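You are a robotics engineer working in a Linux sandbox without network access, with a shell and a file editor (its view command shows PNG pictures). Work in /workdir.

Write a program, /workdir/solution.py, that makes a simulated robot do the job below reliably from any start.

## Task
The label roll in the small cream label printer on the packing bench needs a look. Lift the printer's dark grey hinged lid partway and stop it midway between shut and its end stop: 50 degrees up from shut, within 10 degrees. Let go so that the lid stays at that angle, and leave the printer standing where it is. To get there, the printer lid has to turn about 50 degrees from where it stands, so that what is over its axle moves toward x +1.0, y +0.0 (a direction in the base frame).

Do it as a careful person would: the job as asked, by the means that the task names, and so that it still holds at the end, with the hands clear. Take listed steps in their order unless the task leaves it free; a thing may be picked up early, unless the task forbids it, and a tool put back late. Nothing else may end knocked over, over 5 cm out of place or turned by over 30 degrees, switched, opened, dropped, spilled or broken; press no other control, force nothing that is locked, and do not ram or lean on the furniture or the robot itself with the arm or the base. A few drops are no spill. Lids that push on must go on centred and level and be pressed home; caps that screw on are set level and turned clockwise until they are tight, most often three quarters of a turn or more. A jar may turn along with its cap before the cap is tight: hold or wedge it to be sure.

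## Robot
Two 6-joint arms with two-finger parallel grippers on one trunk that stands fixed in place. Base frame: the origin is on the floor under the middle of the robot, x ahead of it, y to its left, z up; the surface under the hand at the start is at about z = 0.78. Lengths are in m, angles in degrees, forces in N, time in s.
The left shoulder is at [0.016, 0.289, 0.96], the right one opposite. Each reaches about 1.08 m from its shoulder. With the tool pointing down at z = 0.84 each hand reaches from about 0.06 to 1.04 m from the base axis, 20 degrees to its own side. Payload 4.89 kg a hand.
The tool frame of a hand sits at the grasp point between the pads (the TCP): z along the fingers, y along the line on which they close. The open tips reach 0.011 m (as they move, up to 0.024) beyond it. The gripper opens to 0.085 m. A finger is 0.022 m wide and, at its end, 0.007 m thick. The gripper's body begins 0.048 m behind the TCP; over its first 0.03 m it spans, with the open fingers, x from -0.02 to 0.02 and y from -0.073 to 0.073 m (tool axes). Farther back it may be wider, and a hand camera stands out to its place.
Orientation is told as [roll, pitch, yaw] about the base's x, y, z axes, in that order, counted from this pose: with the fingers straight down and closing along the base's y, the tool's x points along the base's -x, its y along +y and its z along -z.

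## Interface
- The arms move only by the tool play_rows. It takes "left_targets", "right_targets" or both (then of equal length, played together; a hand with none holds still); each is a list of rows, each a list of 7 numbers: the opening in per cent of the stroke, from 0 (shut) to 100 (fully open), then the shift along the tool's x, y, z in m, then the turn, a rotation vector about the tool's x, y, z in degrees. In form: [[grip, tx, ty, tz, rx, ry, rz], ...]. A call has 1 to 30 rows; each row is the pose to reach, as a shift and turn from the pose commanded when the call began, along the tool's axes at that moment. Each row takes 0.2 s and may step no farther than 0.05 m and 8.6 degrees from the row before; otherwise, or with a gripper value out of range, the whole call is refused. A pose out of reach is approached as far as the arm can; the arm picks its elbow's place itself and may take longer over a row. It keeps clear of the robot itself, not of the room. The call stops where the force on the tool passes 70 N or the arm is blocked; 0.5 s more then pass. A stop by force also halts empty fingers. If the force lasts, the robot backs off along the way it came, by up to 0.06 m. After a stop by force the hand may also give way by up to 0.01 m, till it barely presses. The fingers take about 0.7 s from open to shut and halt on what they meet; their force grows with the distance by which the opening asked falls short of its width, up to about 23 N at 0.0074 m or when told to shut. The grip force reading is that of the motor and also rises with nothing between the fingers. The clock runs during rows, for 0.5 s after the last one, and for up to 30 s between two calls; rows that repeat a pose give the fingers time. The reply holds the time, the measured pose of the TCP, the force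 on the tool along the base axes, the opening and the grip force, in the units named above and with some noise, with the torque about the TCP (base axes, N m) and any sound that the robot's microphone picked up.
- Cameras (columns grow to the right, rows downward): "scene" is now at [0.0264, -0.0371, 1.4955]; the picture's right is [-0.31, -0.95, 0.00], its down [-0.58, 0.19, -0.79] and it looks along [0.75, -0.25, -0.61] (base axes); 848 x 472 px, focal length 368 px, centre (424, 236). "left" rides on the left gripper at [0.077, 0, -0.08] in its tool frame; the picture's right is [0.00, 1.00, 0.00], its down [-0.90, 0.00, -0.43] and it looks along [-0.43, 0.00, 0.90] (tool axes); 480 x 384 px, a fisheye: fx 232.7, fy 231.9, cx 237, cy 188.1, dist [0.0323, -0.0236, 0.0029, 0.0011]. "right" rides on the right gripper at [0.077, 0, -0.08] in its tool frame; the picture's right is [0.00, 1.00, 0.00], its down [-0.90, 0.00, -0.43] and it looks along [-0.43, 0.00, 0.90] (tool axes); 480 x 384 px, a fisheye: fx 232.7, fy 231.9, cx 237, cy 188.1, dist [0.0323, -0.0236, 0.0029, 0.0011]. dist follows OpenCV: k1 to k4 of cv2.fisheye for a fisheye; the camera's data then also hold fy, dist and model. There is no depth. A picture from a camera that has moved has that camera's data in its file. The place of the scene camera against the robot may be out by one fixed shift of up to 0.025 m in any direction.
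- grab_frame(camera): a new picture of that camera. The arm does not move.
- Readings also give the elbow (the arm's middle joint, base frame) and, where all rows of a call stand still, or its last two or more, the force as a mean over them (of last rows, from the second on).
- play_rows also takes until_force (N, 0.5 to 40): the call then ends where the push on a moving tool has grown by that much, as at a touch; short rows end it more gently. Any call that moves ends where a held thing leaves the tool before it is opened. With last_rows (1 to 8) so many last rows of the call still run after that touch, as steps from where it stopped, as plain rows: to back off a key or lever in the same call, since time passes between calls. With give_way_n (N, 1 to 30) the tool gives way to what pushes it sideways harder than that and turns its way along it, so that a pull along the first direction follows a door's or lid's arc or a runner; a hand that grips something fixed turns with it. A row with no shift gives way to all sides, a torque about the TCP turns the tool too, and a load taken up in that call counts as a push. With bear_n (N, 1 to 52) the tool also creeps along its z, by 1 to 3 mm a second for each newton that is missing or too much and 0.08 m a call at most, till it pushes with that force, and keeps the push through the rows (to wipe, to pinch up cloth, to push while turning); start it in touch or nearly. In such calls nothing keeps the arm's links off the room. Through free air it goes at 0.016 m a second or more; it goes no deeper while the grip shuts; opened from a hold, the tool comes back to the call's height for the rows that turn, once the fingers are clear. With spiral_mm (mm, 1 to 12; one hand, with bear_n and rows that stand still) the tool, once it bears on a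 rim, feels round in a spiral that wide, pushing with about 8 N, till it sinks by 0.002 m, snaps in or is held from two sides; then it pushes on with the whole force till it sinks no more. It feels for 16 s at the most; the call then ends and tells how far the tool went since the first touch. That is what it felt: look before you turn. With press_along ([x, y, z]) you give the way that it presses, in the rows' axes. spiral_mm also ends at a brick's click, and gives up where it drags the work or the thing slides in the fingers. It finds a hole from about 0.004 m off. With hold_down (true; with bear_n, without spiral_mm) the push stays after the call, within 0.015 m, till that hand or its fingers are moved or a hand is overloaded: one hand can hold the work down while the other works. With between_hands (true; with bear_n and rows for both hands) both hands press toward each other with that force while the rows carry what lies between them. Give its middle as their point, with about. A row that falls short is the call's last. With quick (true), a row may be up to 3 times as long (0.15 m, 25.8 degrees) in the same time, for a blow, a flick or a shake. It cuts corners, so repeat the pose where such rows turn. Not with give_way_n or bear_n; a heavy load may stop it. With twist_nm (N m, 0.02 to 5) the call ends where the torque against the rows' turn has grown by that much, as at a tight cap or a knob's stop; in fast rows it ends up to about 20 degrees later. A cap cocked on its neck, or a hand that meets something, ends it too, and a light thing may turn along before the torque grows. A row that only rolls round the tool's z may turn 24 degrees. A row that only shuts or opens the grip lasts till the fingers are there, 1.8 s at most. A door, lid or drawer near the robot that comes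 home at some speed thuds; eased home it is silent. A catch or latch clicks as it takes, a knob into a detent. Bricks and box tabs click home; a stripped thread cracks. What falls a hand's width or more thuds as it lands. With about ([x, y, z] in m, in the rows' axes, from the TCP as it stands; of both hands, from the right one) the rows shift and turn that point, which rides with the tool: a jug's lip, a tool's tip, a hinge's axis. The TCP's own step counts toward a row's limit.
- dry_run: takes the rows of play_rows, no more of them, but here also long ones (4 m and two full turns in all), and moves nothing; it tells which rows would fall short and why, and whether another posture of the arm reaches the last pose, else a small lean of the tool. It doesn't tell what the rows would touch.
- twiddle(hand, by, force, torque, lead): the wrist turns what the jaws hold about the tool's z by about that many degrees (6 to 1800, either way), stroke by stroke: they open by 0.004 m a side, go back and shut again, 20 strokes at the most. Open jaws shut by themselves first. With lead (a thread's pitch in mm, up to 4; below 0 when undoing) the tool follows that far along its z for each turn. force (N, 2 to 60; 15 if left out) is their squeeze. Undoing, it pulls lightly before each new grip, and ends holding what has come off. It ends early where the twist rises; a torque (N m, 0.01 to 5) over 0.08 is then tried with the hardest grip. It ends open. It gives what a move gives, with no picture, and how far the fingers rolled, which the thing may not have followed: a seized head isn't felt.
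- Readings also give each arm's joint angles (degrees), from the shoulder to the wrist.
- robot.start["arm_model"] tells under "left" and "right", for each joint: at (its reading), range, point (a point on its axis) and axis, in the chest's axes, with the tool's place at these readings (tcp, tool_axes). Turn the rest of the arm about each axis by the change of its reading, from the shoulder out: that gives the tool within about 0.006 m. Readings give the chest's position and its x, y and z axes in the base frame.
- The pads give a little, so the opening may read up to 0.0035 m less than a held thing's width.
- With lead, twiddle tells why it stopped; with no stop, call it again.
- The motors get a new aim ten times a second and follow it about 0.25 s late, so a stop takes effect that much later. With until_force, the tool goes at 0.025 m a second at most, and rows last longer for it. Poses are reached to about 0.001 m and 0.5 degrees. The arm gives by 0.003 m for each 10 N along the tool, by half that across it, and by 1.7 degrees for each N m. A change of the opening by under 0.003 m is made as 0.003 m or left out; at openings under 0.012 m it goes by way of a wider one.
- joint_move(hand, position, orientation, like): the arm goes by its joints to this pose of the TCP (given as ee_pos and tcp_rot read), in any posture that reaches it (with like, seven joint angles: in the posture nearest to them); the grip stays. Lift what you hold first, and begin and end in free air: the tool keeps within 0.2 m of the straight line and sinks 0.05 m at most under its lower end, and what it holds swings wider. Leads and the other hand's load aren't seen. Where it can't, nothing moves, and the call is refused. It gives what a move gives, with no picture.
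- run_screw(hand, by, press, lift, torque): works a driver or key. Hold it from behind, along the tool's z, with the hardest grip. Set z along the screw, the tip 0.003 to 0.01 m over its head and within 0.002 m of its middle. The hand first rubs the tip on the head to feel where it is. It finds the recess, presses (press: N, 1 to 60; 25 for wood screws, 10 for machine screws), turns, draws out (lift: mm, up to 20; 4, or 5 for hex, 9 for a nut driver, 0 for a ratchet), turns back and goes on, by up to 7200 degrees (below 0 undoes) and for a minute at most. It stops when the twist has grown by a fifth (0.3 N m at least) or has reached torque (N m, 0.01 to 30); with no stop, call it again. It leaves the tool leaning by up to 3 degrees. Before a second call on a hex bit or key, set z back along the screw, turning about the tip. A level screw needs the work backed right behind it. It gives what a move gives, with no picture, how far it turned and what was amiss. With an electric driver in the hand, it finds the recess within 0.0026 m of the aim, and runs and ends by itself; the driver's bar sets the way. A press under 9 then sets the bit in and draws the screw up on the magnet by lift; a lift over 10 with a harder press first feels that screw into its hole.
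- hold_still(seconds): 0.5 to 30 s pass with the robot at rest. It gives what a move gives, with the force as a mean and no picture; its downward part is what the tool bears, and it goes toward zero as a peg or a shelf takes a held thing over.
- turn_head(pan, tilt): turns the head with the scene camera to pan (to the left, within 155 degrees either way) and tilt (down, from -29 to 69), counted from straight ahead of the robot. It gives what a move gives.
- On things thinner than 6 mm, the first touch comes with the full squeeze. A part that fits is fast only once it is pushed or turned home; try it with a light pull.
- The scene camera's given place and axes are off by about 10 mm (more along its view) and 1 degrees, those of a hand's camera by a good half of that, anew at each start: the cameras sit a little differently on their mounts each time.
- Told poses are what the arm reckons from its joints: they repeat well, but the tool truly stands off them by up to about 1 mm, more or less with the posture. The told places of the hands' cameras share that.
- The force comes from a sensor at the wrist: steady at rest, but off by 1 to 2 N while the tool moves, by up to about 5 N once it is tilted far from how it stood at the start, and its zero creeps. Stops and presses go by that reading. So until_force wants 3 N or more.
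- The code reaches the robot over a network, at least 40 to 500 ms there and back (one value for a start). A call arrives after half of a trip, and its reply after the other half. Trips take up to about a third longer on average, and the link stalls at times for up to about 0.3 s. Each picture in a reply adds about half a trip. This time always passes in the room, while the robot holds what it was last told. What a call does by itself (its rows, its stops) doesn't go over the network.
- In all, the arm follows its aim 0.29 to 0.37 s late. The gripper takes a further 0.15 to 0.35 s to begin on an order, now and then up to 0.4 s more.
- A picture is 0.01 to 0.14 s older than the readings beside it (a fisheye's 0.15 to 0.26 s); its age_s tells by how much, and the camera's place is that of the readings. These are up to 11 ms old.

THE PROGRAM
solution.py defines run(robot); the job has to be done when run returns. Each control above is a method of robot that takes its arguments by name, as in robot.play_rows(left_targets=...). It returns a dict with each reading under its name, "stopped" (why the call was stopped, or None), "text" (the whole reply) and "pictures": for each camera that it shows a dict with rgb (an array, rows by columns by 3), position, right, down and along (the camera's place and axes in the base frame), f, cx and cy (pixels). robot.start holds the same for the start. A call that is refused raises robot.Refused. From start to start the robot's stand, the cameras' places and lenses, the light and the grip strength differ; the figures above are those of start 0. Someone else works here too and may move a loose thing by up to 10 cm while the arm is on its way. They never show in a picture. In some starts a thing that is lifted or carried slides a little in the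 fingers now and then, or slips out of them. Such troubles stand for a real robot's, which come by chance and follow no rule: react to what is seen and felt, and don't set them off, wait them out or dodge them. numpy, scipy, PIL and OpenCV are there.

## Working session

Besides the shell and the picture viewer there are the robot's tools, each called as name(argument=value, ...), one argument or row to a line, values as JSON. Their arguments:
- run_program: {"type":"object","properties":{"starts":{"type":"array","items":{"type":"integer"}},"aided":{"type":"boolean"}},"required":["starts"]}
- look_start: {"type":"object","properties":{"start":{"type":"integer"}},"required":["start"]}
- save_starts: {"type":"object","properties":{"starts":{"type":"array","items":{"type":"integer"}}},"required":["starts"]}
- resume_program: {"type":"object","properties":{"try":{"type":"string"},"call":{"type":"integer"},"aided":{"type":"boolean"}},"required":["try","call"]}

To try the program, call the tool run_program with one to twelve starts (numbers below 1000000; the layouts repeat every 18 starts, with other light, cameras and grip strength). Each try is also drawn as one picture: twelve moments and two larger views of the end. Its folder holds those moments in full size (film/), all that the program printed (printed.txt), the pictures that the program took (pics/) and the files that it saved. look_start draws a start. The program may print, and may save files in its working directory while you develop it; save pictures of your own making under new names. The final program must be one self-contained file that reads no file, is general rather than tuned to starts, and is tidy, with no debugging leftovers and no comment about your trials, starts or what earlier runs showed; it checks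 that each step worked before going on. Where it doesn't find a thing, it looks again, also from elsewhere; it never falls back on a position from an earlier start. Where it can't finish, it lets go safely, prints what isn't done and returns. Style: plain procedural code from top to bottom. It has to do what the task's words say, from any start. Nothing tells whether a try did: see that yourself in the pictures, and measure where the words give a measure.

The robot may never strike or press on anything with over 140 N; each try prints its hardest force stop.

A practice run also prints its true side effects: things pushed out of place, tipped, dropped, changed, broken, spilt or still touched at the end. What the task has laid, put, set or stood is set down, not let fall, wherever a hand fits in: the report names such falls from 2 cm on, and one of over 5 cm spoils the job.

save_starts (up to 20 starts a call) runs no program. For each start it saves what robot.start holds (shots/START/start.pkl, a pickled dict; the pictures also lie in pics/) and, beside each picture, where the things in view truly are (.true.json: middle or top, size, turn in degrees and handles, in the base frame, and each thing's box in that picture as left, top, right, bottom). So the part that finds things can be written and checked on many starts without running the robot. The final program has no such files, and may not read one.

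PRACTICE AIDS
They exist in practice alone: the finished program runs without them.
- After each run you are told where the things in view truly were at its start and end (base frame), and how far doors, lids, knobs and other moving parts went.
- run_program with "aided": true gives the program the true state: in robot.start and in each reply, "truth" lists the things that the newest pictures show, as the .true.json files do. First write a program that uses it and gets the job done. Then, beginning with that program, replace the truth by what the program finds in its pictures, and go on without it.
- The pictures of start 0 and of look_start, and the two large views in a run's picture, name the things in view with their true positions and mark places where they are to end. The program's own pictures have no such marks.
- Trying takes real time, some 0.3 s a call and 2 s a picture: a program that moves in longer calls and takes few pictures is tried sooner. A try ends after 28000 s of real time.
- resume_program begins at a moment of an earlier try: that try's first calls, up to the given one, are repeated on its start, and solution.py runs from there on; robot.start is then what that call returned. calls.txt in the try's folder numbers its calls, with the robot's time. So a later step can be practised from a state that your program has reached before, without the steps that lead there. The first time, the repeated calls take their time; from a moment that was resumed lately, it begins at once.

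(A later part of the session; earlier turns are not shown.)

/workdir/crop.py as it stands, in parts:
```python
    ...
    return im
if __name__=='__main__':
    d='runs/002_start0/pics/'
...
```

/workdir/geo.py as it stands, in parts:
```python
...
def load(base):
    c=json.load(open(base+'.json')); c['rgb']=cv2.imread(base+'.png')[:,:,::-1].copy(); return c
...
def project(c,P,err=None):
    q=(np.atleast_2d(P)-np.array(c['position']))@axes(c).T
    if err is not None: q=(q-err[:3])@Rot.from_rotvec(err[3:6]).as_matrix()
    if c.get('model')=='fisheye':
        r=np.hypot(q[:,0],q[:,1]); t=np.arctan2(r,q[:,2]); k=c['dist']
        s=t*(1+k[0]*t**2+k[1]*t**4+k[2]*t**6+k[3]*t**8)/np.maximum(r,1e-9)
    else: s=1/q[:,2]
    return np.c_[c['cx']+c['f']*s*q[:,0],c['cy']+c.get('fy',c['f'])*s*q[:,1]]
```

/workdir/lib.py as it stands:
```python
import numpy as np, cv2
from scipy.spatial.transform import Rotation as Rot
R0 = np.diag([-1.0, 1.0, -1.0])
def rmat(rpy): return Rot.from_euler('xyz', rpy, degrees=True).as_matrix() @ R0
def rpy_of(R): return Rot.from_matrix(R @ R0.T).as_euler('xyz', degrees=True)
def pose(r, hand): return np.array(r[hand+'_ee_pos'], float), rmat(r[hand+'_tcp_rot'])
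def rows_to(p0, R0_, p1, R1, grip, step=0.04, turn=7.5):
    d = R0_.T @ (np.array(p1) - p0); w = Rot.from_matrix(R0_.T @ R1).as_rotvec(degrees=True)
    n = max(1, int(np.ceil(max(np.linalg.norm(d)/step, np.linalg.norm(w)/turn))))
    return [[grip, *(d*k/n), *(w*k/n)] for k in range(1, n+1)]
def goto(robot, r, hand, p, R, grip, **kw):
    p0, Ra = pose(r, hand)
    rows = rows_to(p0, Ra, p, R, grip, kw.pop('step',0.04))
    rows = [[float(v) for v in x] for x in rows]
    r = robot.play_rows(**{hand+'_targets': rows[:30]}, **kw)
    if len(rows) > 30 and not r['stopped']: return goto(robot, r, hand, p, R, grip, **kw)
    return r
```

```bash
cd /workdir; grep -h -E "^(far|look|pre)" runs/005_start*/printed.txt | cut -c1-150 | awk '{print $1,$2,$4,$NF}' | sort | uniq -c; grep -m1 "^{" runs/005_start1/printed.txt | cut -c1-300
cat > vis.py <<'EOF'
import cv2
import numpy as np
from scipy.ndimage import map_coordinates
from scipy.optimize import least_squares
from scipy.spatial.transform import Rotation

def turn(axis, degrees):
    return Rotation.from_euler(axis, degrees, degrees=True).as_matrix()
def unit(v):
    return v / np.maximum(np.linalg.norm(v, axis=-1, keepdims=True), 1e-12)

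def rounded_box(low, high, corner=0.0, top=0.0):
    points = []
    levels = [(low[2], 0.0)] + [(high[2] - top + top * np.sin(a), top * (1 - np.cos(a))) for a in np.radians([0, 30, 60, 90])]
    for z, inset in levels:
        for sx, x in ((-1, low[0] + corner), (1, high[0] - corner)):
            for sy, y in ((-1, low[1] + corner), (1, high[1] - corner)):
                for a in np.radians([0, 30, 60, 90]):
                    points.append([x + sx * (corner - inset) * np.cos(a), y + sy * (corner - inset) * np.sin(a), z])
    return np.array(points)

def make_view(picture):
    view = dict(picture)
    view["position"] = np.array(picture["position"], float)
    view["axes"] = np.array([picture["right"], picture["down"], picture["along"]], float)
    view["grey"] = cv2.GaussianBlur(picture["rgb"].astype(np.float32).mean(axis=2), (0, 0), 0.7)
    return view

def remounted(view, mount):
    return dict(view, position=view["position"] + mount[:3] @ view["axes"],
                axes=Rotation.from_rotvec(mount[3:]).as_matrix() @ view["axes"])

def project(view, points):
    q = (points - view["position"]) @ view["axes"].T
    if view.get("model") == "fisheye":
        radius = np.maximum(np.hypot(q[..., 0], q[..., 1]), 1e-9)
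        t = np.arctan2(radius, q[..., 2])
        scale = t * np.polyval([*view["dist"][::-1], 1.0], t * t) / radius
    else:
        scale = 1.0 / np.maximum(q[..., 2], 1e-3)
    return q[..., :2] * scale[..., None] * [view["f"], view.get("fy", view["f"])] + [view["cx"], view["cy"]]

def hull_weights(eye, corners, spacing):
    rays = unit(corners - eye)
    ahead = unit(rays.mean(axis=0))
    side = unit(np.cross(ahead, [0.3, 0.2, 1.0]))
    flat = np.c_[rays @ side, rays @ np.cross(ahead, side)] / (rays @ ahead)[:, None]
    order = cv2.convexHull((1000*flat).astype(np.float32), returnPoints=False).ravel()
    order = np.r_[order, order[0]]
    run = np.r_[0, np.cumsum(np.linalg.norm(np.diff(rays[order], axis=0), axis=1))]
    at = np.arange(spacing/2, run[-1], spacing)
    i = np.searchsorted(run, at) - 1
    share = (at - run[i]) / (run[i+1]-run[i])
    a, b = order[i], order[i+1]
    d=np.linalg.norm(corners-eye,axis=1)
    share = share*d[a]/(share*d[a]+(1-share)*d[b])
    pts = corners[a] + share[:,None]*(corners[b]-corners[a])
    normals = unit(np.cross(rays[b], rays[a]))
    normals *= -np.sign(normals @ ahead)[:,None]
    return a,b,share,pts,normals

def sample(image, pixels):
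    return map_coordinates(image, [pixels[..., 1], pixels[..., 0]], order=1, mode="nearest")

def find_edges(view, points, normals, reach):
    pixels = project(view, points)
    ways = unit(project(view, points + 0.001 * normals) - pixels)
    steps = np.arange(-reach - 1.5, reach + 1.6, 0.5)
    profile = sample(view["grey"], pixels[:, None] + steps[:, None] * ways[:, None])
    rise = profile[:, 4:] - profile[:, :-4]
    steps = steps[2:-2]
    best = np.argmax((rise * np.exp(-0.5 * (steps / reach) ** 2))[:, 1:-1], axis=1) + 1
    rows = np.arange(len(points))
    before, peak, after = rise[rows, best - 1], rise[rows, best], rise[rows, best + 1]
    offset = steps[best] + 0.5 * np.clip(0.5 * (after - before) / np.maximum(2 * peak - before - after, 1e-6), -1, 1)
    weight = np.clip((peak - 4) / 20, 0, 1) * (peak >= np.maximum(before, after) - 1)
    return pixels + offset[:, None] * ways, ways, weight, offset
EOF
cat > calib.py <<'EOF'
from vis import *
import pickle,glob,geo,sys
from scipy.sparse import lil_matrix
names='lx0 lx1 lw lz0 lz1 rc rt tx tw tz0 tz1 yx yw yz0 yz1 fx0 fx1 fy0 fy1 fz bias'.split()
D0=np.array([-.188,.002,.065,-.001,.045,.014,.008,-.202,.025,.0135,.0185,-.218,.04,-.036,-.032,-.011,.011,.0426,.0496,.011,0])
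def parts(D):
    d=dict(zip(names,D))
    return [rounded_box([d['lx0'],-d['lw'],d['lz0']],[d['lx1'],d['lw'],d['lz1']],d['rc'],d['rt']),
     rounded_box([d['tx'],-d['tw'],d['tz0']],[-.188,d['tw'],d['tz1']]),
     rounded_box([d['yx'],-d['yw'],d['yz0']],[-.188,d['yw'],d['yz1']]),
     rounded_box([-.22,-.044,-.074],[-.188,-.02,-.062]), rounded_box([-.19,-.038,-.033],[-.188,.038,-.026])]
def fingers(D):
    d=dict(zip(names,D)); P=[];N=[]
    for s in (-1,1):
        for a,b,n,k in [((d['fx0'],d['fy0'],-.024),(d['fx0'],d['fy0'],.007),(-1,0,0),14),((-.007,d['fy0'],d['fz']),(.008,d['fy0'],d['fz']),(0,0,1),8),((d['fx1'],.044,d['fz']),(d['fx1'],.048,d['fz']),(0,0,1),6),((d['fx1'],d['fy1'],.005),(d['fx1'],d['fy1'],.009),(0,1,0),3)]:
            P.append(np.linspace(a,b,k)*[1,s,1]);N.append(np.tile(np.subtract(b,a)*[1,s,1],(k,1)))
    return np.vstack(P),np.vstack(N)
def place(P,i,pose):
    if i<2: P=P@turn('y',pose[4]).T
    return P@turn('z',pose[3]).T+pose[:3]
obs=[]
for s in range(1,13):
    for e in pickle.load(open(f'runs/005_start{s}/data.pkl','rb')):
        t=e['truth']; obs.append(dict(s=s,tag=e['tag'],view=make_view(e['pic']),pose=np.r_[t['pivot'],-np.degrees(t['axis'][0]),t['now']],tool=e['pose']))
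from lib import rmat
for f,th in [('002_start0/pics/%s_right'%k,0) for k in ('002','005','007','009','012','014','017','019')]+[('004_start0/pics/%s_right'%k,50.2) for k in ('039','041','043','046')]:
    obs.append(dict(s=0,tag=f[-9:-6],view=make_view(geo.load('runs/'+f)),pose=np.array([1.043+(th>0)*.0005,-.07,.867,0,th]),tool=None))
def gather(o,D,m,reach):
    v=remounted(o['view'],m); ps=parts(D); out=[]; hs=[]
    for i,P in enumerate(ps): hs.append(hull_weights(v['position'],place(P,i,o['pose']),0.012))
    for i in range(3):
        a,b,sh,pts,n=hs[i]; mask=np.zeros(v['grey'].shape,np.uint8)
        for j in range(len(ps)):
            if j!=i: cv2.fillPoly(mask,[np.round(project(v,hs[j][3])).astype(np.int32)],1)
        mask=cv2.dilate(mask,np.ones((5,5),np.uint8))
        e,w,wt,off=find_edges(v,pts,n,reach); wt=wt*(sample(mask.astype(float),project(v,pts))<0.1)
        out.append((a,b,sh,e,w,wt))
    f=None
    if o['tool'] is not None and o['tag'] in('far','look','check'):
        P,T=fingers(D); p,R=o['tool']; W=P@R.T+p; n=unit(np.cross(T@R.T,W-v['position']))
        cen=(np.c_[0*P[:,0],np.sign(P[:,1])*.046,0*P[:,0]-.008])@R.T+p
        n*=np.sign(np.sum(n*(W-cen),1))[:,None]
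        f=find_edges(v,W,n,reach)
    return out,f
def resid(o,g,D,m,ps=None):
    v=remounted(o['view'],m); ps=ps or parts(D); r=[]
    for i,(a,b,sh,e,w,wt) in enumerate(g[0]):
        P=ps[i][a]+sh[:,None]*(ps[i][b]-ps[i][a]); r.append((np.sum((project(v,place(P,i,o['pose']))-e)*w,1)+D[-1])*wt)
    if g[1] is not None:
        P,T=fingers(D); p,R=o['tool']; e,w,wt,_=g[1]; r.append((np.sum((project(v,P@R.T+p)-e)*w,1)+D[-1])*wt)
    return np.concatenate(r)
if __name__=='__main__':
  D=D0.copy(); M=np.zeros((13,6)); nd=len(D)
  for it,reach in enumerate([16,14,10,7,5,4,3,3,3]):
    G=[gather(o,D,M[o['s']],reach) for o in obs]
    for inner in range(3):
        H=np.zeros((nd+78,nd+78)); b=np.zeros(nd+78); tot=[]
        ps=parts(D); pss=[parts(D+np.eye(nd)[k]*1e-5) for k in range(nd)]
        for o,g in zip(obs,G):
            m=M[o['s']]; r=resid(o,g,D,m,ps); J=np.zeros((len(r),nd+78))
            if it>=3:
                for k in range(nd): J[:,k]=(resid(o,g,D+np.eye(nd)[k]*1e-5,m,pss[k])-r)/1e-5
            for k in range(6): J[:,nd+6*o['s']+k]=(resid(o,g,D,m+np.eye(6)[k]*1e-5,ps)-r)/1e-5
            w=1/(1+(r/(reach/6))**2); H+=J.T@(J*w[:,None]); b+=J.T@(w*r); tot.append(r[r!=0])
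        pr=np.r_[np.full(nd-1,1/.002**2),1,np.tile([1/.005**2]*3+[1/.009**2]*3,13)]
        d=-np.linalg.solve(H+np.diag(pr),b+pr*np.r_[D-D0,M.ravel()]); D=D+d[:nd]; M=M+d[nd:].reshape(13,6)
    print(it,np.median(np.abs(np.concatenate(tot))))
  print(dict(zip(names,D.round(4).tolist()))); print(np.c_[M[:,:3]*1000,np.degrees(M[:,3:])].round(2))
  pickle.dump((D,M),open('calib.pkl','wb'))
  ims=[]
  for o in [o for o in obs if o['s']==4][1:]+[o for o in obs if o['s']==0][6:8]:
    v=remounted(o['view'],M[o['s']]); g=gather(o,D,M[o['s']],3); im=cv2.resize(v['rgb'][:,:,::-1],None,fx=2.4,fy=2.4,interpolation=cv2.INTER_CUBIC)
    for i,P in enumerate(parts(D)[:3]):
        for u,wt in zip(project(v,hull_weights(v['position'],place(P,i,o['pose']),0.012)[3]),g[0][i][5]): cv2.circle(im,tuple(int(x) for x in (u+.5)*2.4),1,(0,255,0) if wt>0 else (0,0,255),-1)
    if g[1] is not None:
        for u in project(v,fingers(D)[0]@o['tool'][1].T+o['tool'][0]): cv2.circle(im,tuple(int(x) for x in (u+.5)*2.4),1,(0,255,255),-1)
    ims.append(im[40:800,230:900])
  cv2.imwrite('m.png',np.vstack([np.hstack(ims[:3]),np.hstack(ims[3:])]))
EOF
time python3 calib.py
```

```text
      4 far left None []
      8 far right None []
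      4 look left None []
      8 look right None []
      4 pre left None []
      8 pre right None []
{'stopped': None, 'text': 'every row is in reach', 'every row is in reach': '', 'truth': [{'name': 'printer lid', 'centre': [0.947, -0.02, 0.891], 'handles': [[0.846, -0.02, 0.883]], 'moves': 'turns', 'axis': [0.0, 1.0, 0.0], 'pivot': [1.043, -0.02, 0.867], 'now': -0.0, 'shut_open': [0.0, 100.0]}, {
0 1.7462586639483977
1 1.5101631275353606
2 1.1264752523135373
3 0.37330217347298295
4 0.31467496102113013
5 0.3048372329785941
6 0.2787750650542094
7 0.2738373341528552
8 0.27467493164373347
{'lx0': -0.1859, 'lx1': 0.0002, 'lw': 0.0649, 'lz0': -0.0006, 'lz1': 0.0346, 'rc': 0.0098, 'rt': 0.006, 'tx': -0.2011, 'tw': 0.025, 'tz0': 0.0137, 'tz1': 0.0174, 'yx': -0.218, 'yw': 0.0401, 'yz0': -0.0369, 'yz1': -0.0318, 'fx0': -0.0116, 'fx1': 0.0082, 'fy0': 0.043, 'fy1': 0.0515, 'fz': 0.0101, 'bias': -0.277}
[[ 7.300e-01 -2.250e+00 -6.740e+00 -2.800e-01 -4.800e-01  1.300e-01]
 [-4.290e+00  7.300e-01 -2.600e+00 -1.300e-01 -1.030e+00  1.000e-02]
 [ 2.910e+00 -6.200e-01 -2.500e+00  4.100e-01  1.800e-01  5.600e-01]
 [-2.390e+00 -2.940e+00 -1.640e+00  7.500e-01 -2.700e-01  1.500e-01]
 [ 4.120e+00 -4.380e+00  1.097e+01 -8.000e-02 -5.100e-01 -2.900e-01]
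 [-1.260e+00 -1.910e+00 -4.280e+00  1.000e-02  5.200e-01  4.000e-02]
 [ 6.300e+00  1.630e+00  1.420e+00 -1.700e-01 -3.000e-01  5.000e-02]
 [ 1.900e-01  8.750e+00 -6.110e+00 -1.100e-01 -1.100e-01 -3.800e-01]
 [-4.800e-01 -4.100e+00  2.360e+00 -5.500e-01 -1.700e-01  5.000e-02]
 [ 2.570e+00  1.920e+00 -1.300e+00 -4.000e-01 -4.700e-01 -2.000e-01]
 [ 3.510e+00  1.270e+00  9.200e-01  1.020e+00 -5.800e-01 -2.000e-01]
 [-4.120e+00  4.550e+00 -1.612e+01 -6.000e-02 -6.800e-01 -2.000e-02]
 [-1.020e+00  1.060e+00 -6.340e+00 -3.100e-01  3.700e-01  1.400e-01]]
real	0m13.642s
user	0m24.617s
sys	0m0.149s
```

View /workdir/m.png

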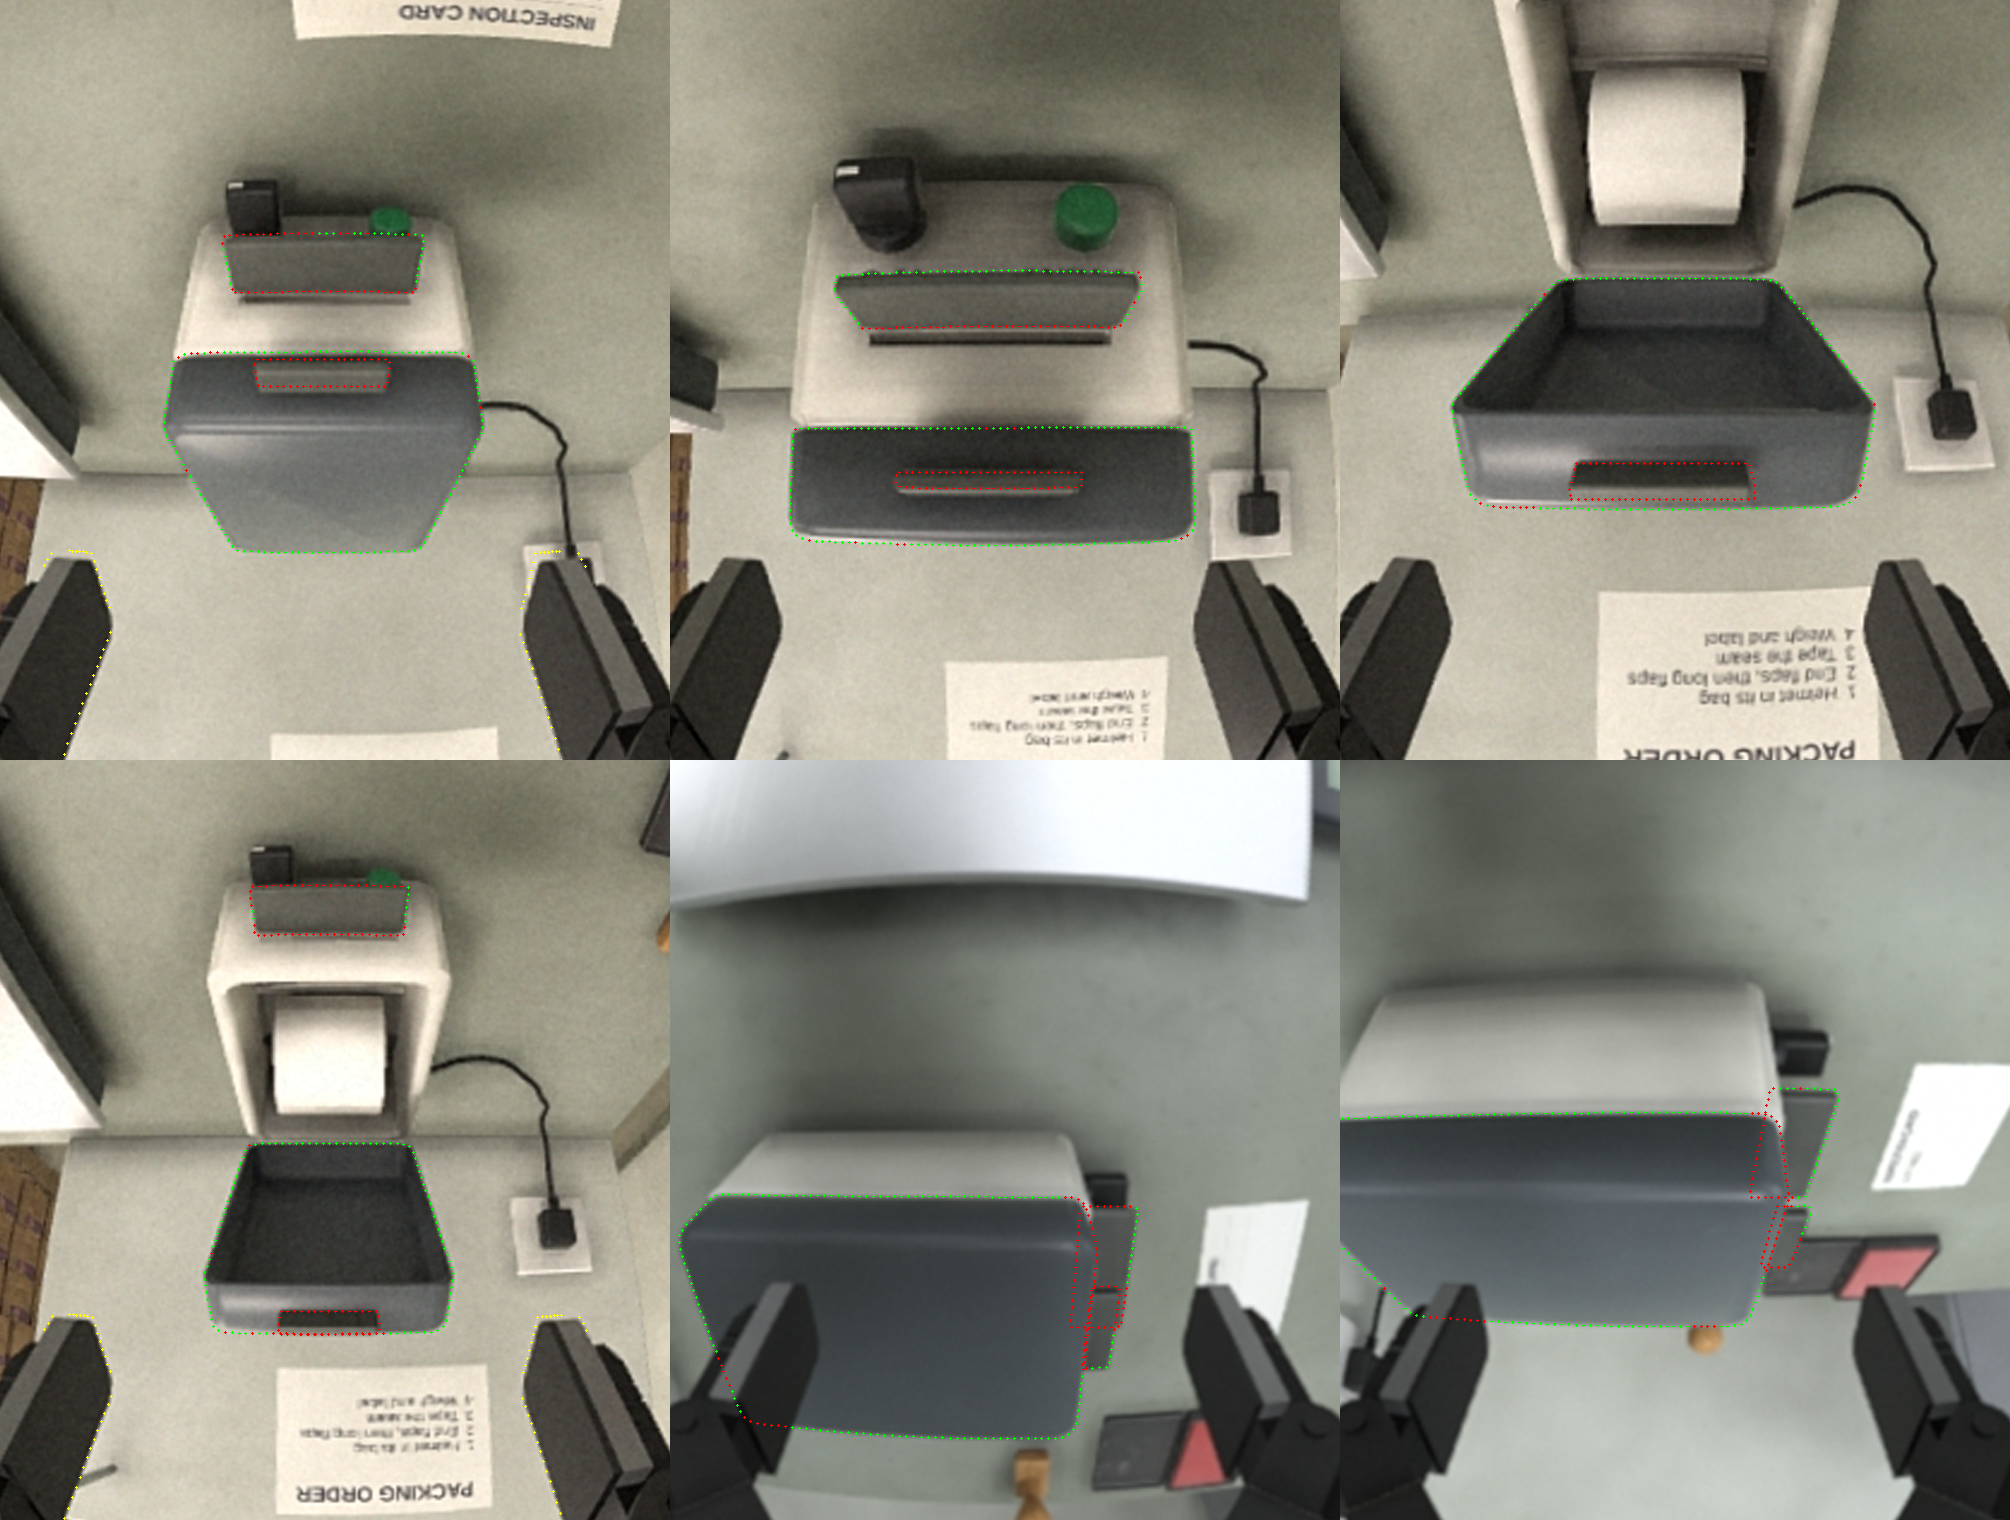

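```bash
cd /workdir; python3 - <<'EOF'
import pickle,numpy as np
from lib import *
np.set_printoptions(suppress=True,precision=2,linewidth=150)
def rel(pic,p,R):
    A=np.array([pic['right'],pic['down'],pic['along']])@R
    a=np.radians(25.46); N=np.array([[0,1,0],[-np.cos(a),0,-np.sin(a)],[-np.sin(a),0,np.cos(a)]])
    return np.r_[1000*R.T@(np.array(pic['position'])-p), Rot.from_matrix(A@N.T).as_rotvec(degrees=True)]
for s in range(1,9):
    d=pickle.load(open(f'shots/{s}/start.pkl','rb'))
    E=pickle.load(open(f'runs/005_start{s}/data.pkl','rb')); h=E[0]['hand']
    print(s,h,'start',rel(d['pictures'][h],*pose(d,h)))
    if s<6:
      for e in E: print('    ',e['tag'],rel(e['pic'],*e['pose']),e['pic']['age_s'])
EOF
```

```text
1 right start [ 76.7    0.3  -79.8    0.05   0.06  -0.05]
     far [ 76.84  -0.25 -78.87   0.13   0.02  -0.01] 0.188
     look [ 76.18  -0.29 -79.2    0.14   0.09  -0.03] 0.184
     pre [ 76.75   0.18 -79.77   0.08   0.09   0.03] 0.182
     back [ 76.52   0.6  -79.99   0.02   0.14   0.02] 0.209
     check [ 76.35   0.1  -79.77  -0.01   0.07   0.01] 0.183
2 left start [ 75.7    0.1  -80.2   -0.     0.05  -0.05]
     far [ 75.83   0.14 -79.18   0.01   0.04   0.03] 0.187
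     look [ 75.52   0.15 -79.09   0.02   0.06   0.02] 0.184
     pre [ 76.26   0.33 -78.62   0.04   0.04  -0.01] 0.189
     back [ 75.16   0.21 -79.31   0.02   0.11   0.02] 0.17
     check [ 75.42   0.09 -79.2   -0.03   0.01   0.02] 0.179
3 left start [ 75.6    0.1  -80.2   -0.02  -0.02   0.04]
     far [ 76.03   0.05 -78.07   0.09   0.02  -0.02] 0.191
     look [ 75.79  -0.03 -79.51   0.07  -0.01   0.01] 0.198
     pre [ 76.4    0.51 -78.8    0.05  -0.07  -0.01] 0.178
     back [ 75.58   0.03 -79.89   0.02  -0.06   0.04] 0.171
     check [ 75.6    0.73 -78.94  -0.    -0.    -0.01] 0.192
4 right start [ 77.34   0.64 -80.06  -0.02   0.01   0.04]
     far [ 77.49   0.03 -79.92   0.08  -0.09   0.  ] 0.177
     look [ 76.52   0.86 -80.89  -0.03   0.12  -0.02] 0.179
     pre [ 77.33   0.57 -80.31  -0.04  -0.02   0.08] 0.186
     back [ 76.87   0.64 -80.54  -0.04   0.05   0.09] 0.176
     check [ 76.71   0.53 -80.51  -0.23   0.11   0.03] 0.187
5 left start [ 75.74  -0.63 -79.97   0.04  -0.02   0.03]
     far [ 76.16  -0.64 -78.94   0.07  -0.    -0.03] 0.197
     look [ 75.9   -0.69 -79.24  -0.05  -0.01  -0.01] 0.189
     pre [ 76.37  -0.1  -78.58   0.04   0.04  -0.02] 0.216
     back [ 75.86  -0.44 -79.86   0.06   0.01  -0.03] 0.215
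     check [ 75.93  -0.74 -79.59  -0.01   0.02  -0.08] 0.195
6 right start [ 76.5   -0.23 -79.9   -0.02   0.03  -0.06]
7 right start [ 77.5   -0.5  -79.4    0.07   0.11  -0.04]
8 right start [ 77.36  -0.24 -80.13  -0.07  -0.1   -0.  ]
```

```bash
cd /workdir; cat > solution.py <<'EOF'
"""Lift the label printer's lid to 50 degrees and let go.

The printer is found by matching the outlines of its dark parts to the pictures. One hand
pinches the tab on the lid's front by its two ends and leads it round the hinge. The lid's
angle is then measured in a new picture and corrected where needed.

A printer pose is [x, y, z, yaw, lid angle]: the middle of the hinge in the base frame (m) and
two angles (degrees). The printer's own axes start at the hinge: x to its back, z up.
A tool pose is (position, rotation matrix).
"""
import cv2
import numpy as np
from scipy.ndimage import map_coordinates
from scipy.optimize import least_squares
from scipy.spatial.transform import Rotation

GOAL_ANGLE = 50.0
GOOD_ENOUGH = 4.0
TOLERANCE = 10.0
MOST_GRIPS = 5

BENCH_Z = 0.78
HINGE_HEIGHT = 0.087
TAB_WIDTH = 0.05
TAB_POINT = np.array([-0.1965, 0.0, 0.016])

OPEN, SHUT = 100, 0
TOOL_DOWN = np.diag([-1.0, 1.0, -1.0])
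PINCH_POINT = np.array([-0.007, 0.0, 0.016])  # on the pads, in tool axes, at the tab's width
STAND_OFF = 0.045
CAMERA_PLACE = np.array([0.077, 0.0, -0.08])
CAMERA_AXES = np.array([[0.0, 1.0, 0.0], [-0.903, 0.0, -0.43], [-0.43, 0.0, 0.903]])
PARKED = {"left": [0.42, 0.34, 1.25], "right": [0.42, -0.34, 1.25]}

# Edges of an open finger pad that the hand camera sees against the room, in tool axes:
# from, to, outward direction, number of samples.
PAD_EDGES = [
    ([-0.0116, 0.043, -0.024], [-0.0116, 0.043, 0.007], [-1, -1, 0], 14),
    ([-0.007, 0.043, 0.0101], [0.006, 0.043, 0.0101], [0, -1, 1], 8),
    ([0.0082, 0.044, 0.0101], [0.0082, 0.048, 0.0101], [1, 0, 1], 6),
    ([0.0082, 0.0515, 0.005], [0.0082, 0.0515, 0.009], [1, 1, 0], 3),
]


# ---------------------------------------------------------------- geometry

def turn(axis, degrees):
    return Rotation.from_euler(axis, degrees, degrees=True).as_matrix()


def unit(vectors):
    return vectors / np.maximum(np.linalg.norm(vectors, axis=-1, keepdims=True), 1e-12)


def box(back, front, sides, bottom, top, corner=0.0, edge=0.0):
    """Vertices of a box whose upright corners and top edges are rounded."""
    arc = np.radians([0, 30, 60, 90])
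    levels = [(bottom, corner)]
    levels += [(top - edge * (1 - np.sin(a)), corner - edge * (1 - np.cos(a))) for a in arc]
    vertices = [[x + sx * radius * np.cos(a), y + sy * radius * np.sin(a), z]
                for z, radius in levels
                for sx, x in ((-1, front + corner), (1, back - corner))
                for sy, y in ((-1, sides[0] + corner), (1, sides[1] - corner))
                for a in arc]
    return np.unique(vertices, axis=0)


# The printer's dark parts: vertices, whether the part turns with the lid, and the number of
# samples on its outline. Parts without samples only hide the outlines of others.
PARTS = [
    (box(0.0, -0.186, (-0.065, 0.065), -0.0005, 0.0345, 0.01, 0.006), True, 110),  # lid
    (box(-0.186, -0.218, (-0.04, 0.04), -0.0368, -0.032), False, 44),  # tear tray
    (box(-0.186, -0.201, (-0.025, 0.025), 0.0135, 0.018), True, 0),  # tab
    (box(-0.186, -0.22, (-0.044, -0.02), -0.074, -0.062), False, 0),  # power switch
    (box(-0.186, -0.19, (-0.038, 0.038), -0.033, -0.026), False, 0),  # label slot
]


def part_axes(printer, on_lid):
    return turn("z", printer[3]) @ turn("y", printer[4] if on_lid else 0.0)


def tool_pose(reply, hand):
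    return np.array(reply[hand + "_ee_pos"]), turn("xyz", reply[hand + "_tcp_rot"]) @ TOOL_DOWN


def pinch_pose(printer, angle, back=0.0):
    """The tool pose that pinches the tab at a lid angle, or stands back from it."""
    axes = turn("z", printer[3]) @ turn("y", 0.2 * angle - 55.0) @ TOOL_DOWN
    tab = printer[:3] + turn("z", printer[3]) @ turn("y", angle) @ TAB_POINT
    return tab - axes @ (PINCH_POINT + [0.0, 0.0, back]), axes


def overview_pose(printer, swing):
    """A tool pose clear of the lid's sweep, from which the whole printer shows."""
    heading = turn("z", printer[3] + swing)
    return printer[:3] + heading @ [-0.29, 0.0, 0.2], heading @ turn("y", -40.0) @ TOOL_DOWN


# ---------------------------------------------------------------- pictures

def make_view(picture):
    grey = cv2.GaussianBlur(picture["rgb"].astype(np.float32).mean(axis=2), (0, 0), 0.7)
    axes = np.array([picture["right"], picture["down"], picture["along"]])
    return dict(picture, grey=grey, axes=axes, position=np.array(picture["position"]))


def mounted(view, mount, tool=(np.zeros(3), np.eye(3))):
    """A hand camera's view for a tool pose and the shift and turn of the camera on its mount."""
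    return dict(view, position=tool[0] + tool[1] @ (CAMERA_PLACE + mount[:3]),
                axes=Rotation.from_rotvec(mount[3:]).as_matrix() @ CAMERA_AXES @ tool[1].T)


def project(view, points):
    seen = (points - view["position"]) @ view["axes"].T
    if view.get("model") == "fisheye":
        radius = np.maximum(np.hypot(seen[..., 0], seen[..., 1]), 1e-9)
        angle = np.arctan2(radius, seen[..., 2])
        scale = angle * np.polyval([*view["dist"][::-1], 1.0], angle ** 2) / radius
    else:
        scale = 1.0 / np.maximum(seen[..., 2], 1e-3)
    focal = [view["f"], view.get("fy", view["f"])]
    return seen[..., :2] * scale[..., None] * focal + [view["cx"], view["cy"]]


def brightness(view, pixels):
    return map_coordinates(view["grey"], [pixels[..., 1], pixels[..., 0]], order=1, mode="nearest")


def outward_ways(view, points, normals):
    return unit(project(view, points + 0.001 * normals) - project(view, points))


def contrast(view, points, normals, shifts, gap):
    """Per shift and outline point: how much darker it is inside than outside, at most 1."""
    pixels = project(view, points + shifts[:, None])
    across = gap * outward_ways(view, points, normals)
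    ratio = (brightness(view, pixels + across) + 8) / (brightness(view, pixels - across) + 8)
    return np.clip(np.log(ratio) / 0.4, -1, 1)


def find_edges(view, points, normals, reach):
    """The dark-to-bright edge within reach pixels of each point: pixel, direction, weight."""
    pixels = project(view, points)
    ways = outward_ways(view, points, normals)
    steps = np.arange(-reach - 1.5, reach + 1.6, 0.5)
    profile = brightness(view, pixels[:, None] + steps[:, None] * ways[:, None])
    rise, steps = profile[:, 4:] - profile[:, :-4], steps[2:-2]
    best = 1 + np.argmax((rise * np.exp(-0.5 * (steps / reach) ** 2))[:, 1:-1], axis=1)
    before, peak, after = (rise[np.arange(len(best)), best + k] for k in (-1, 0, 1))
    between = 0.5 * (after - before) / np.maximum(2 * peak - before - after, 1e-6)
    offset = steps[best] + 0.5 * np.clip(between, -1, 1)
    weight = np.clip((peak - 4) / 20, 0, 1) * (np.abs(between) < 2)
    return pixels + offset[:, None] * ways, ways, weight


def fit_to_edges(pixels_of, edges, first, expected, spread, reach):
    """Values near the expected ones that bring pixels_of(values) onto the edges, and the
    share of the points that then lie on one."""
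    found, ways, weight = edges

    def gaps(values):
        return np.sum((pixels_of(values) - found) * ways, axis=1)

    def misfit(values):
        soft = reach / 4
        robust = soft * np.arctan(gaps(values) / soft)
        return np.r_[weight * robust, (values - expected) / spread]

    values = least_squares(misfit, first, x_scale=spread).x
    return values, np.mean((np.abs(gaps(values)) < 1.5) & (weight > 0.1))


def calibrate_mount(view):
    """How the hand camera sits on its mount, from its picture of the open pads; or None."""
    points = np.vstack([np.linspace(a, b, count) * [1, side, 1]
                        for side in (-1, 1) for a, b, _, count in PAD_EDGES])
    lines = np.vstack([np.tile(np.subtract(b, a) * [1, side, 1], (count, 1))
                       for side in (-1, 1) for a, b, _, count in PAD_EDGES])
    outward = np.vstack([np.tile(np.multiply(out, [1, side, 1]), (count, 1))
                         for side in (-1, 1) for _, _, out, count in PAD_EDGES])
    normals = unit(np.cross(lines, points - CAMERA_PLACE))
    normals *= np.sign(np.sum(normals * outward, axis=1))[:, None]
    shifts = np.mgrid[-14:15, -12:13, -14:15].reshape(3, -1).T * 0.0015
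    scores = contrast(mounted(view, np.zeros(6)), points, normals, -shifts, 2.5).mean(axis=1)
    mount = np.r_[shifts[np.argmax(scores)], 0.0, 0.0, 0.0]
    spread = np.repeat([0.02, 0.009], 3)
    for reach in (5, 3, 2):
        edges = find_edges(mounted(view, mount), points, normals, reach)
        mount, share = fit_to_edges(lambda values: project(mounted(view, values), points),
                                    edges, mount, np.zeros(6), spread, reach)
    return mount if share > 0.75 else None


def silhouette(eye, vertices):
    """The closed outline of a convex part seen from the eye, and its sides' outward normals."""
    rays = unit(vertices - eye)
    ahead = unit(rays.mean(axis=0))
    side = unit(np.cross(ahead, [0.0, 1.0, 0.2]))
    flat = np.c_[rays @ side, rays @ np.cross(ahead, side)] / (rays @ ahead)[:, None]
    order = cv2.convexHull(np.float32(1000 * flat), returnPoints=False).ravel()
    order = np.r_[order, order[0]]
    normals = unit(np.cross(rays[order[1:]], rays[order[:-1]]))
    return vertices[order], -np.sign(normals @ ahead)[:, None] * normals


def printer_outline(eye, printer):
    """Points on the free outlines of lid and tray, their normals, and which are the lid's."""
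    axes = {on_lid: part_axes(printer, on_lid) for on_lid in (False, True)}
    shapes = [silhouette(eye, printer[:3] + vertices @ axes[on_lid].T)
              for vertices, on_lid, _ in PARTS]
    pieces = []
    for (_, on_lid, count), (corners, normals) in zip(PARTS, shapes):
        if not count:
            continue
        run = np.r_[0, np.cumsum(np.linalg.norm(np.diff(unit(corners - eye), axis=0), axis=1))]
        at = (np.arange(count) + 0.5) / count * run[-1]
        points = np.transpose([np.interp(at, run, column) for column in corners.T])
        free = np.ones(count, bool)
        for other, sides in shapes:
            if other is not corners:
                free &= ((points - eye) @ sides.T).max(axis=1) > 0.002
        pieces.append((points[free], normals[np.searchsorted(run, at) - 1][free],
                       np.full(free.sum(), on_lid)))
    return [np.concatenate(column) for column in zip(*pieces)]


def search_printer(view, middle, spans, step, yaws, angles):
    """The best matching printer pose on a grid round the middle, and its score (at most 1)."""
    cell = np.c_[np.mgrid[-5:5, -5:5].reshape(2, -1).T * step, np.zeros(100)]
    counts = np.ceil(np.array(spans) / (10 * step) - 0.5).astype(int)
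    cells = np.mgrid[-counts[0]:counts[0] + 1, -counts[1]:counts[1] + 1].reshape(2, -1).T
    best, best_score = None, -np.inf
    for x, y in middle[:2] + 10 * step * cells:
        for yaw in yaws:
            for angle in angles:
                printer = np.array([x, y, middle[2], yaw, angle])
                points, normals, on_lid = printer_outline(view["position"], printer)
                dark = contrast(view, points, normals, cell, 2.5)
                scores = (0.65 * dark[:, on_lid].mean(axis=1)
                          + 0.35 * dark[:, ~on_lid].sum(axis=1) / max(np.sum(~on_lid), 10))
                if scores.max() > best_score:
                    best_score = scores.max()
                    best = printer + np.r_[cell[np.argmax(scores)], 0.0, 0.0]
    return best, best_score


def refine_printer(view, expected, spread):
    """The printer pose fitted to the edges in the view, and the share of its outline seen."""
    printer = expected
    for reach in (9, 7, 5, 3, 3):
        points, normals, on_lid = printer_outline(view["position"], printer)
        axes = np.where(on_lid[:, None, None], part_axes(printer, True), part_axes(printer, False))
        local = np.einsum("nij,ni->nj", axes, points - printer[:3])

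        def pixels_of(pose):
            return project(view, pose[:3] + np.where(on_lid[:, None],
                                                     local @ part_axes(pose, True).T,
                                                     local @ part_axes(pose, False).T))

        printer, share = fit_to_edges(pixels_of, find_edges(view, points, normals, reach),
                                      printer, expected, np.array(spread), reach)
    return printer, share
EOF
cat > t1.py <<'EOF'
from solution import *
import solution as S, pickle, json, time
np.set_printoptions(suppress=True,precision=3,linewidth=150)
for s in range(18):
    d=pickle.load(open(f'shots/{s}/start.pkl','rb')); tr=json.load(open(f'shots/{s}/pics/000_scene.true.json'))['things'][0]['pivot']
    v=make_view(d['pictures']['scene']); t=time.time()
    p,sc=search_printer(v,np.array([0.9,0,0.867]),(0.35,0.55),0.01,(-24,-12,0,12,24),(0,))
    dt=time.time()-t
    # blank the true one to see best false peak
    pts=printer_outline(v['position'],p)[0]; uv=project(v,pts); g=v['grey'].copy(); x0,y0=(uv.min(0)-4).astype(int); x1,y1=(uv.max(0)+8).astype(int); g[y0:y1,x0:x1]=np.median(g[y1:y1+10,x0:x1])
    p2,sc2=search_printer(dict(v,grey=g),np.array([0.9,0,0.867]),(0.35,0.55),0.01,(-24,-12,0,12,24),(0,))
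    print(s,p[:3]-tr,p[3],round(sc,2),'| false',p2,round(sc2,2),round(dt,1))
EOF
python3 t1.py
```

```text
0 [-0.033 -0.02   0.   ] 0.0 0.62 | false [ 0.83  -0.3    0.867 12.     0.   ] 0.45 0.6
1 [ 0.027 -0.01   0.   ] 0.0 0.68 | false [ 0.87  -0.25   0.867 12.     0.   ] 0.47 0.6
2 [0.027 0.02  0.   ] 0.0 0.61 | false [ 1.23  -0.39   0.867 24.     0.   ] 0.52 0.6
3 [0.027 0.    0.   ] 0.0 0.54 | false [0.55  0.3   0.867 0.    0.   ] 0.48 0.7
4 [ 0.027 -0.01   0.   ] 0.0 0.64 | false [  1.24   -0.53    0.867 -12.      0.   ] 0.42 0.6
5 [0.017 0.    0.   ] 0.0 0.57 | false [ 1.21   0.25   0.867 24.     0.   ] 0.48 0.7
6 [-0.023  0.01   0.   ] 0.0 0.76 | false [ 0.83  -0.28   0.867 12.     0.   ] 0.42 0.6
7 [-0.053  0.02   0.   ] 0.0 0.62 | false [  1.21   -0.46    0.867 -24.      0.   ] 0.47 0.6
8 [0.007 0.02  0.   ] 0.0 0.54 | false [ 0.82  -0.22   0.867 12.     0.   ] 0.39 0.6
9 [ 0.037 -0.03   0.   ] 0.0 0.66 | false [ 0.95  -0.32   0.867  0.     0.   ] 0.48 0.6
10 [-0.043  0.     0.   ] 0.0 0.59 | false [  1.23   -0.44    0.867 -24.      0.   ] 0.54 0.7
11 [-0.033  0.01   0.   ] 0.0 0.67 | false [ 0.77  -0.23   0.867 12.     0.   ] 0.42 0.7
12 [0.007 0.    0.   ] 0.0 0.65 | false [ 0.85  -0.29   0.867 12.     0.   ] 0.4 0.7
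13 [-0.003  0.     0.   ] 0.0 0.62 | false [0.76  0.34  0.867 0.    0.   ] 0.43 0.6
14 [ 0.047 -0.03   0.   ] 0.0 0.61 | false [ 0.91  -0.28   0.867  0.     0.   ] 0.44 0.6
15 [0.007 0.02  0.   ] 0.0 0.76 | false [  1.17   -0.5     0.867 -12.      0.   ] 0.47 0.6
16 [ 0.037 -0.01   0.   ] 0.0 0.52 | false [  0.97   -0.07    0.867 -12.      0.   ] 0.44 0.6
17 [0.017 0.02  0.   ] 0.0 0.69 | false [ 1.23  -0.44   0.867  0.     0.   ] 0.55 0.6
```

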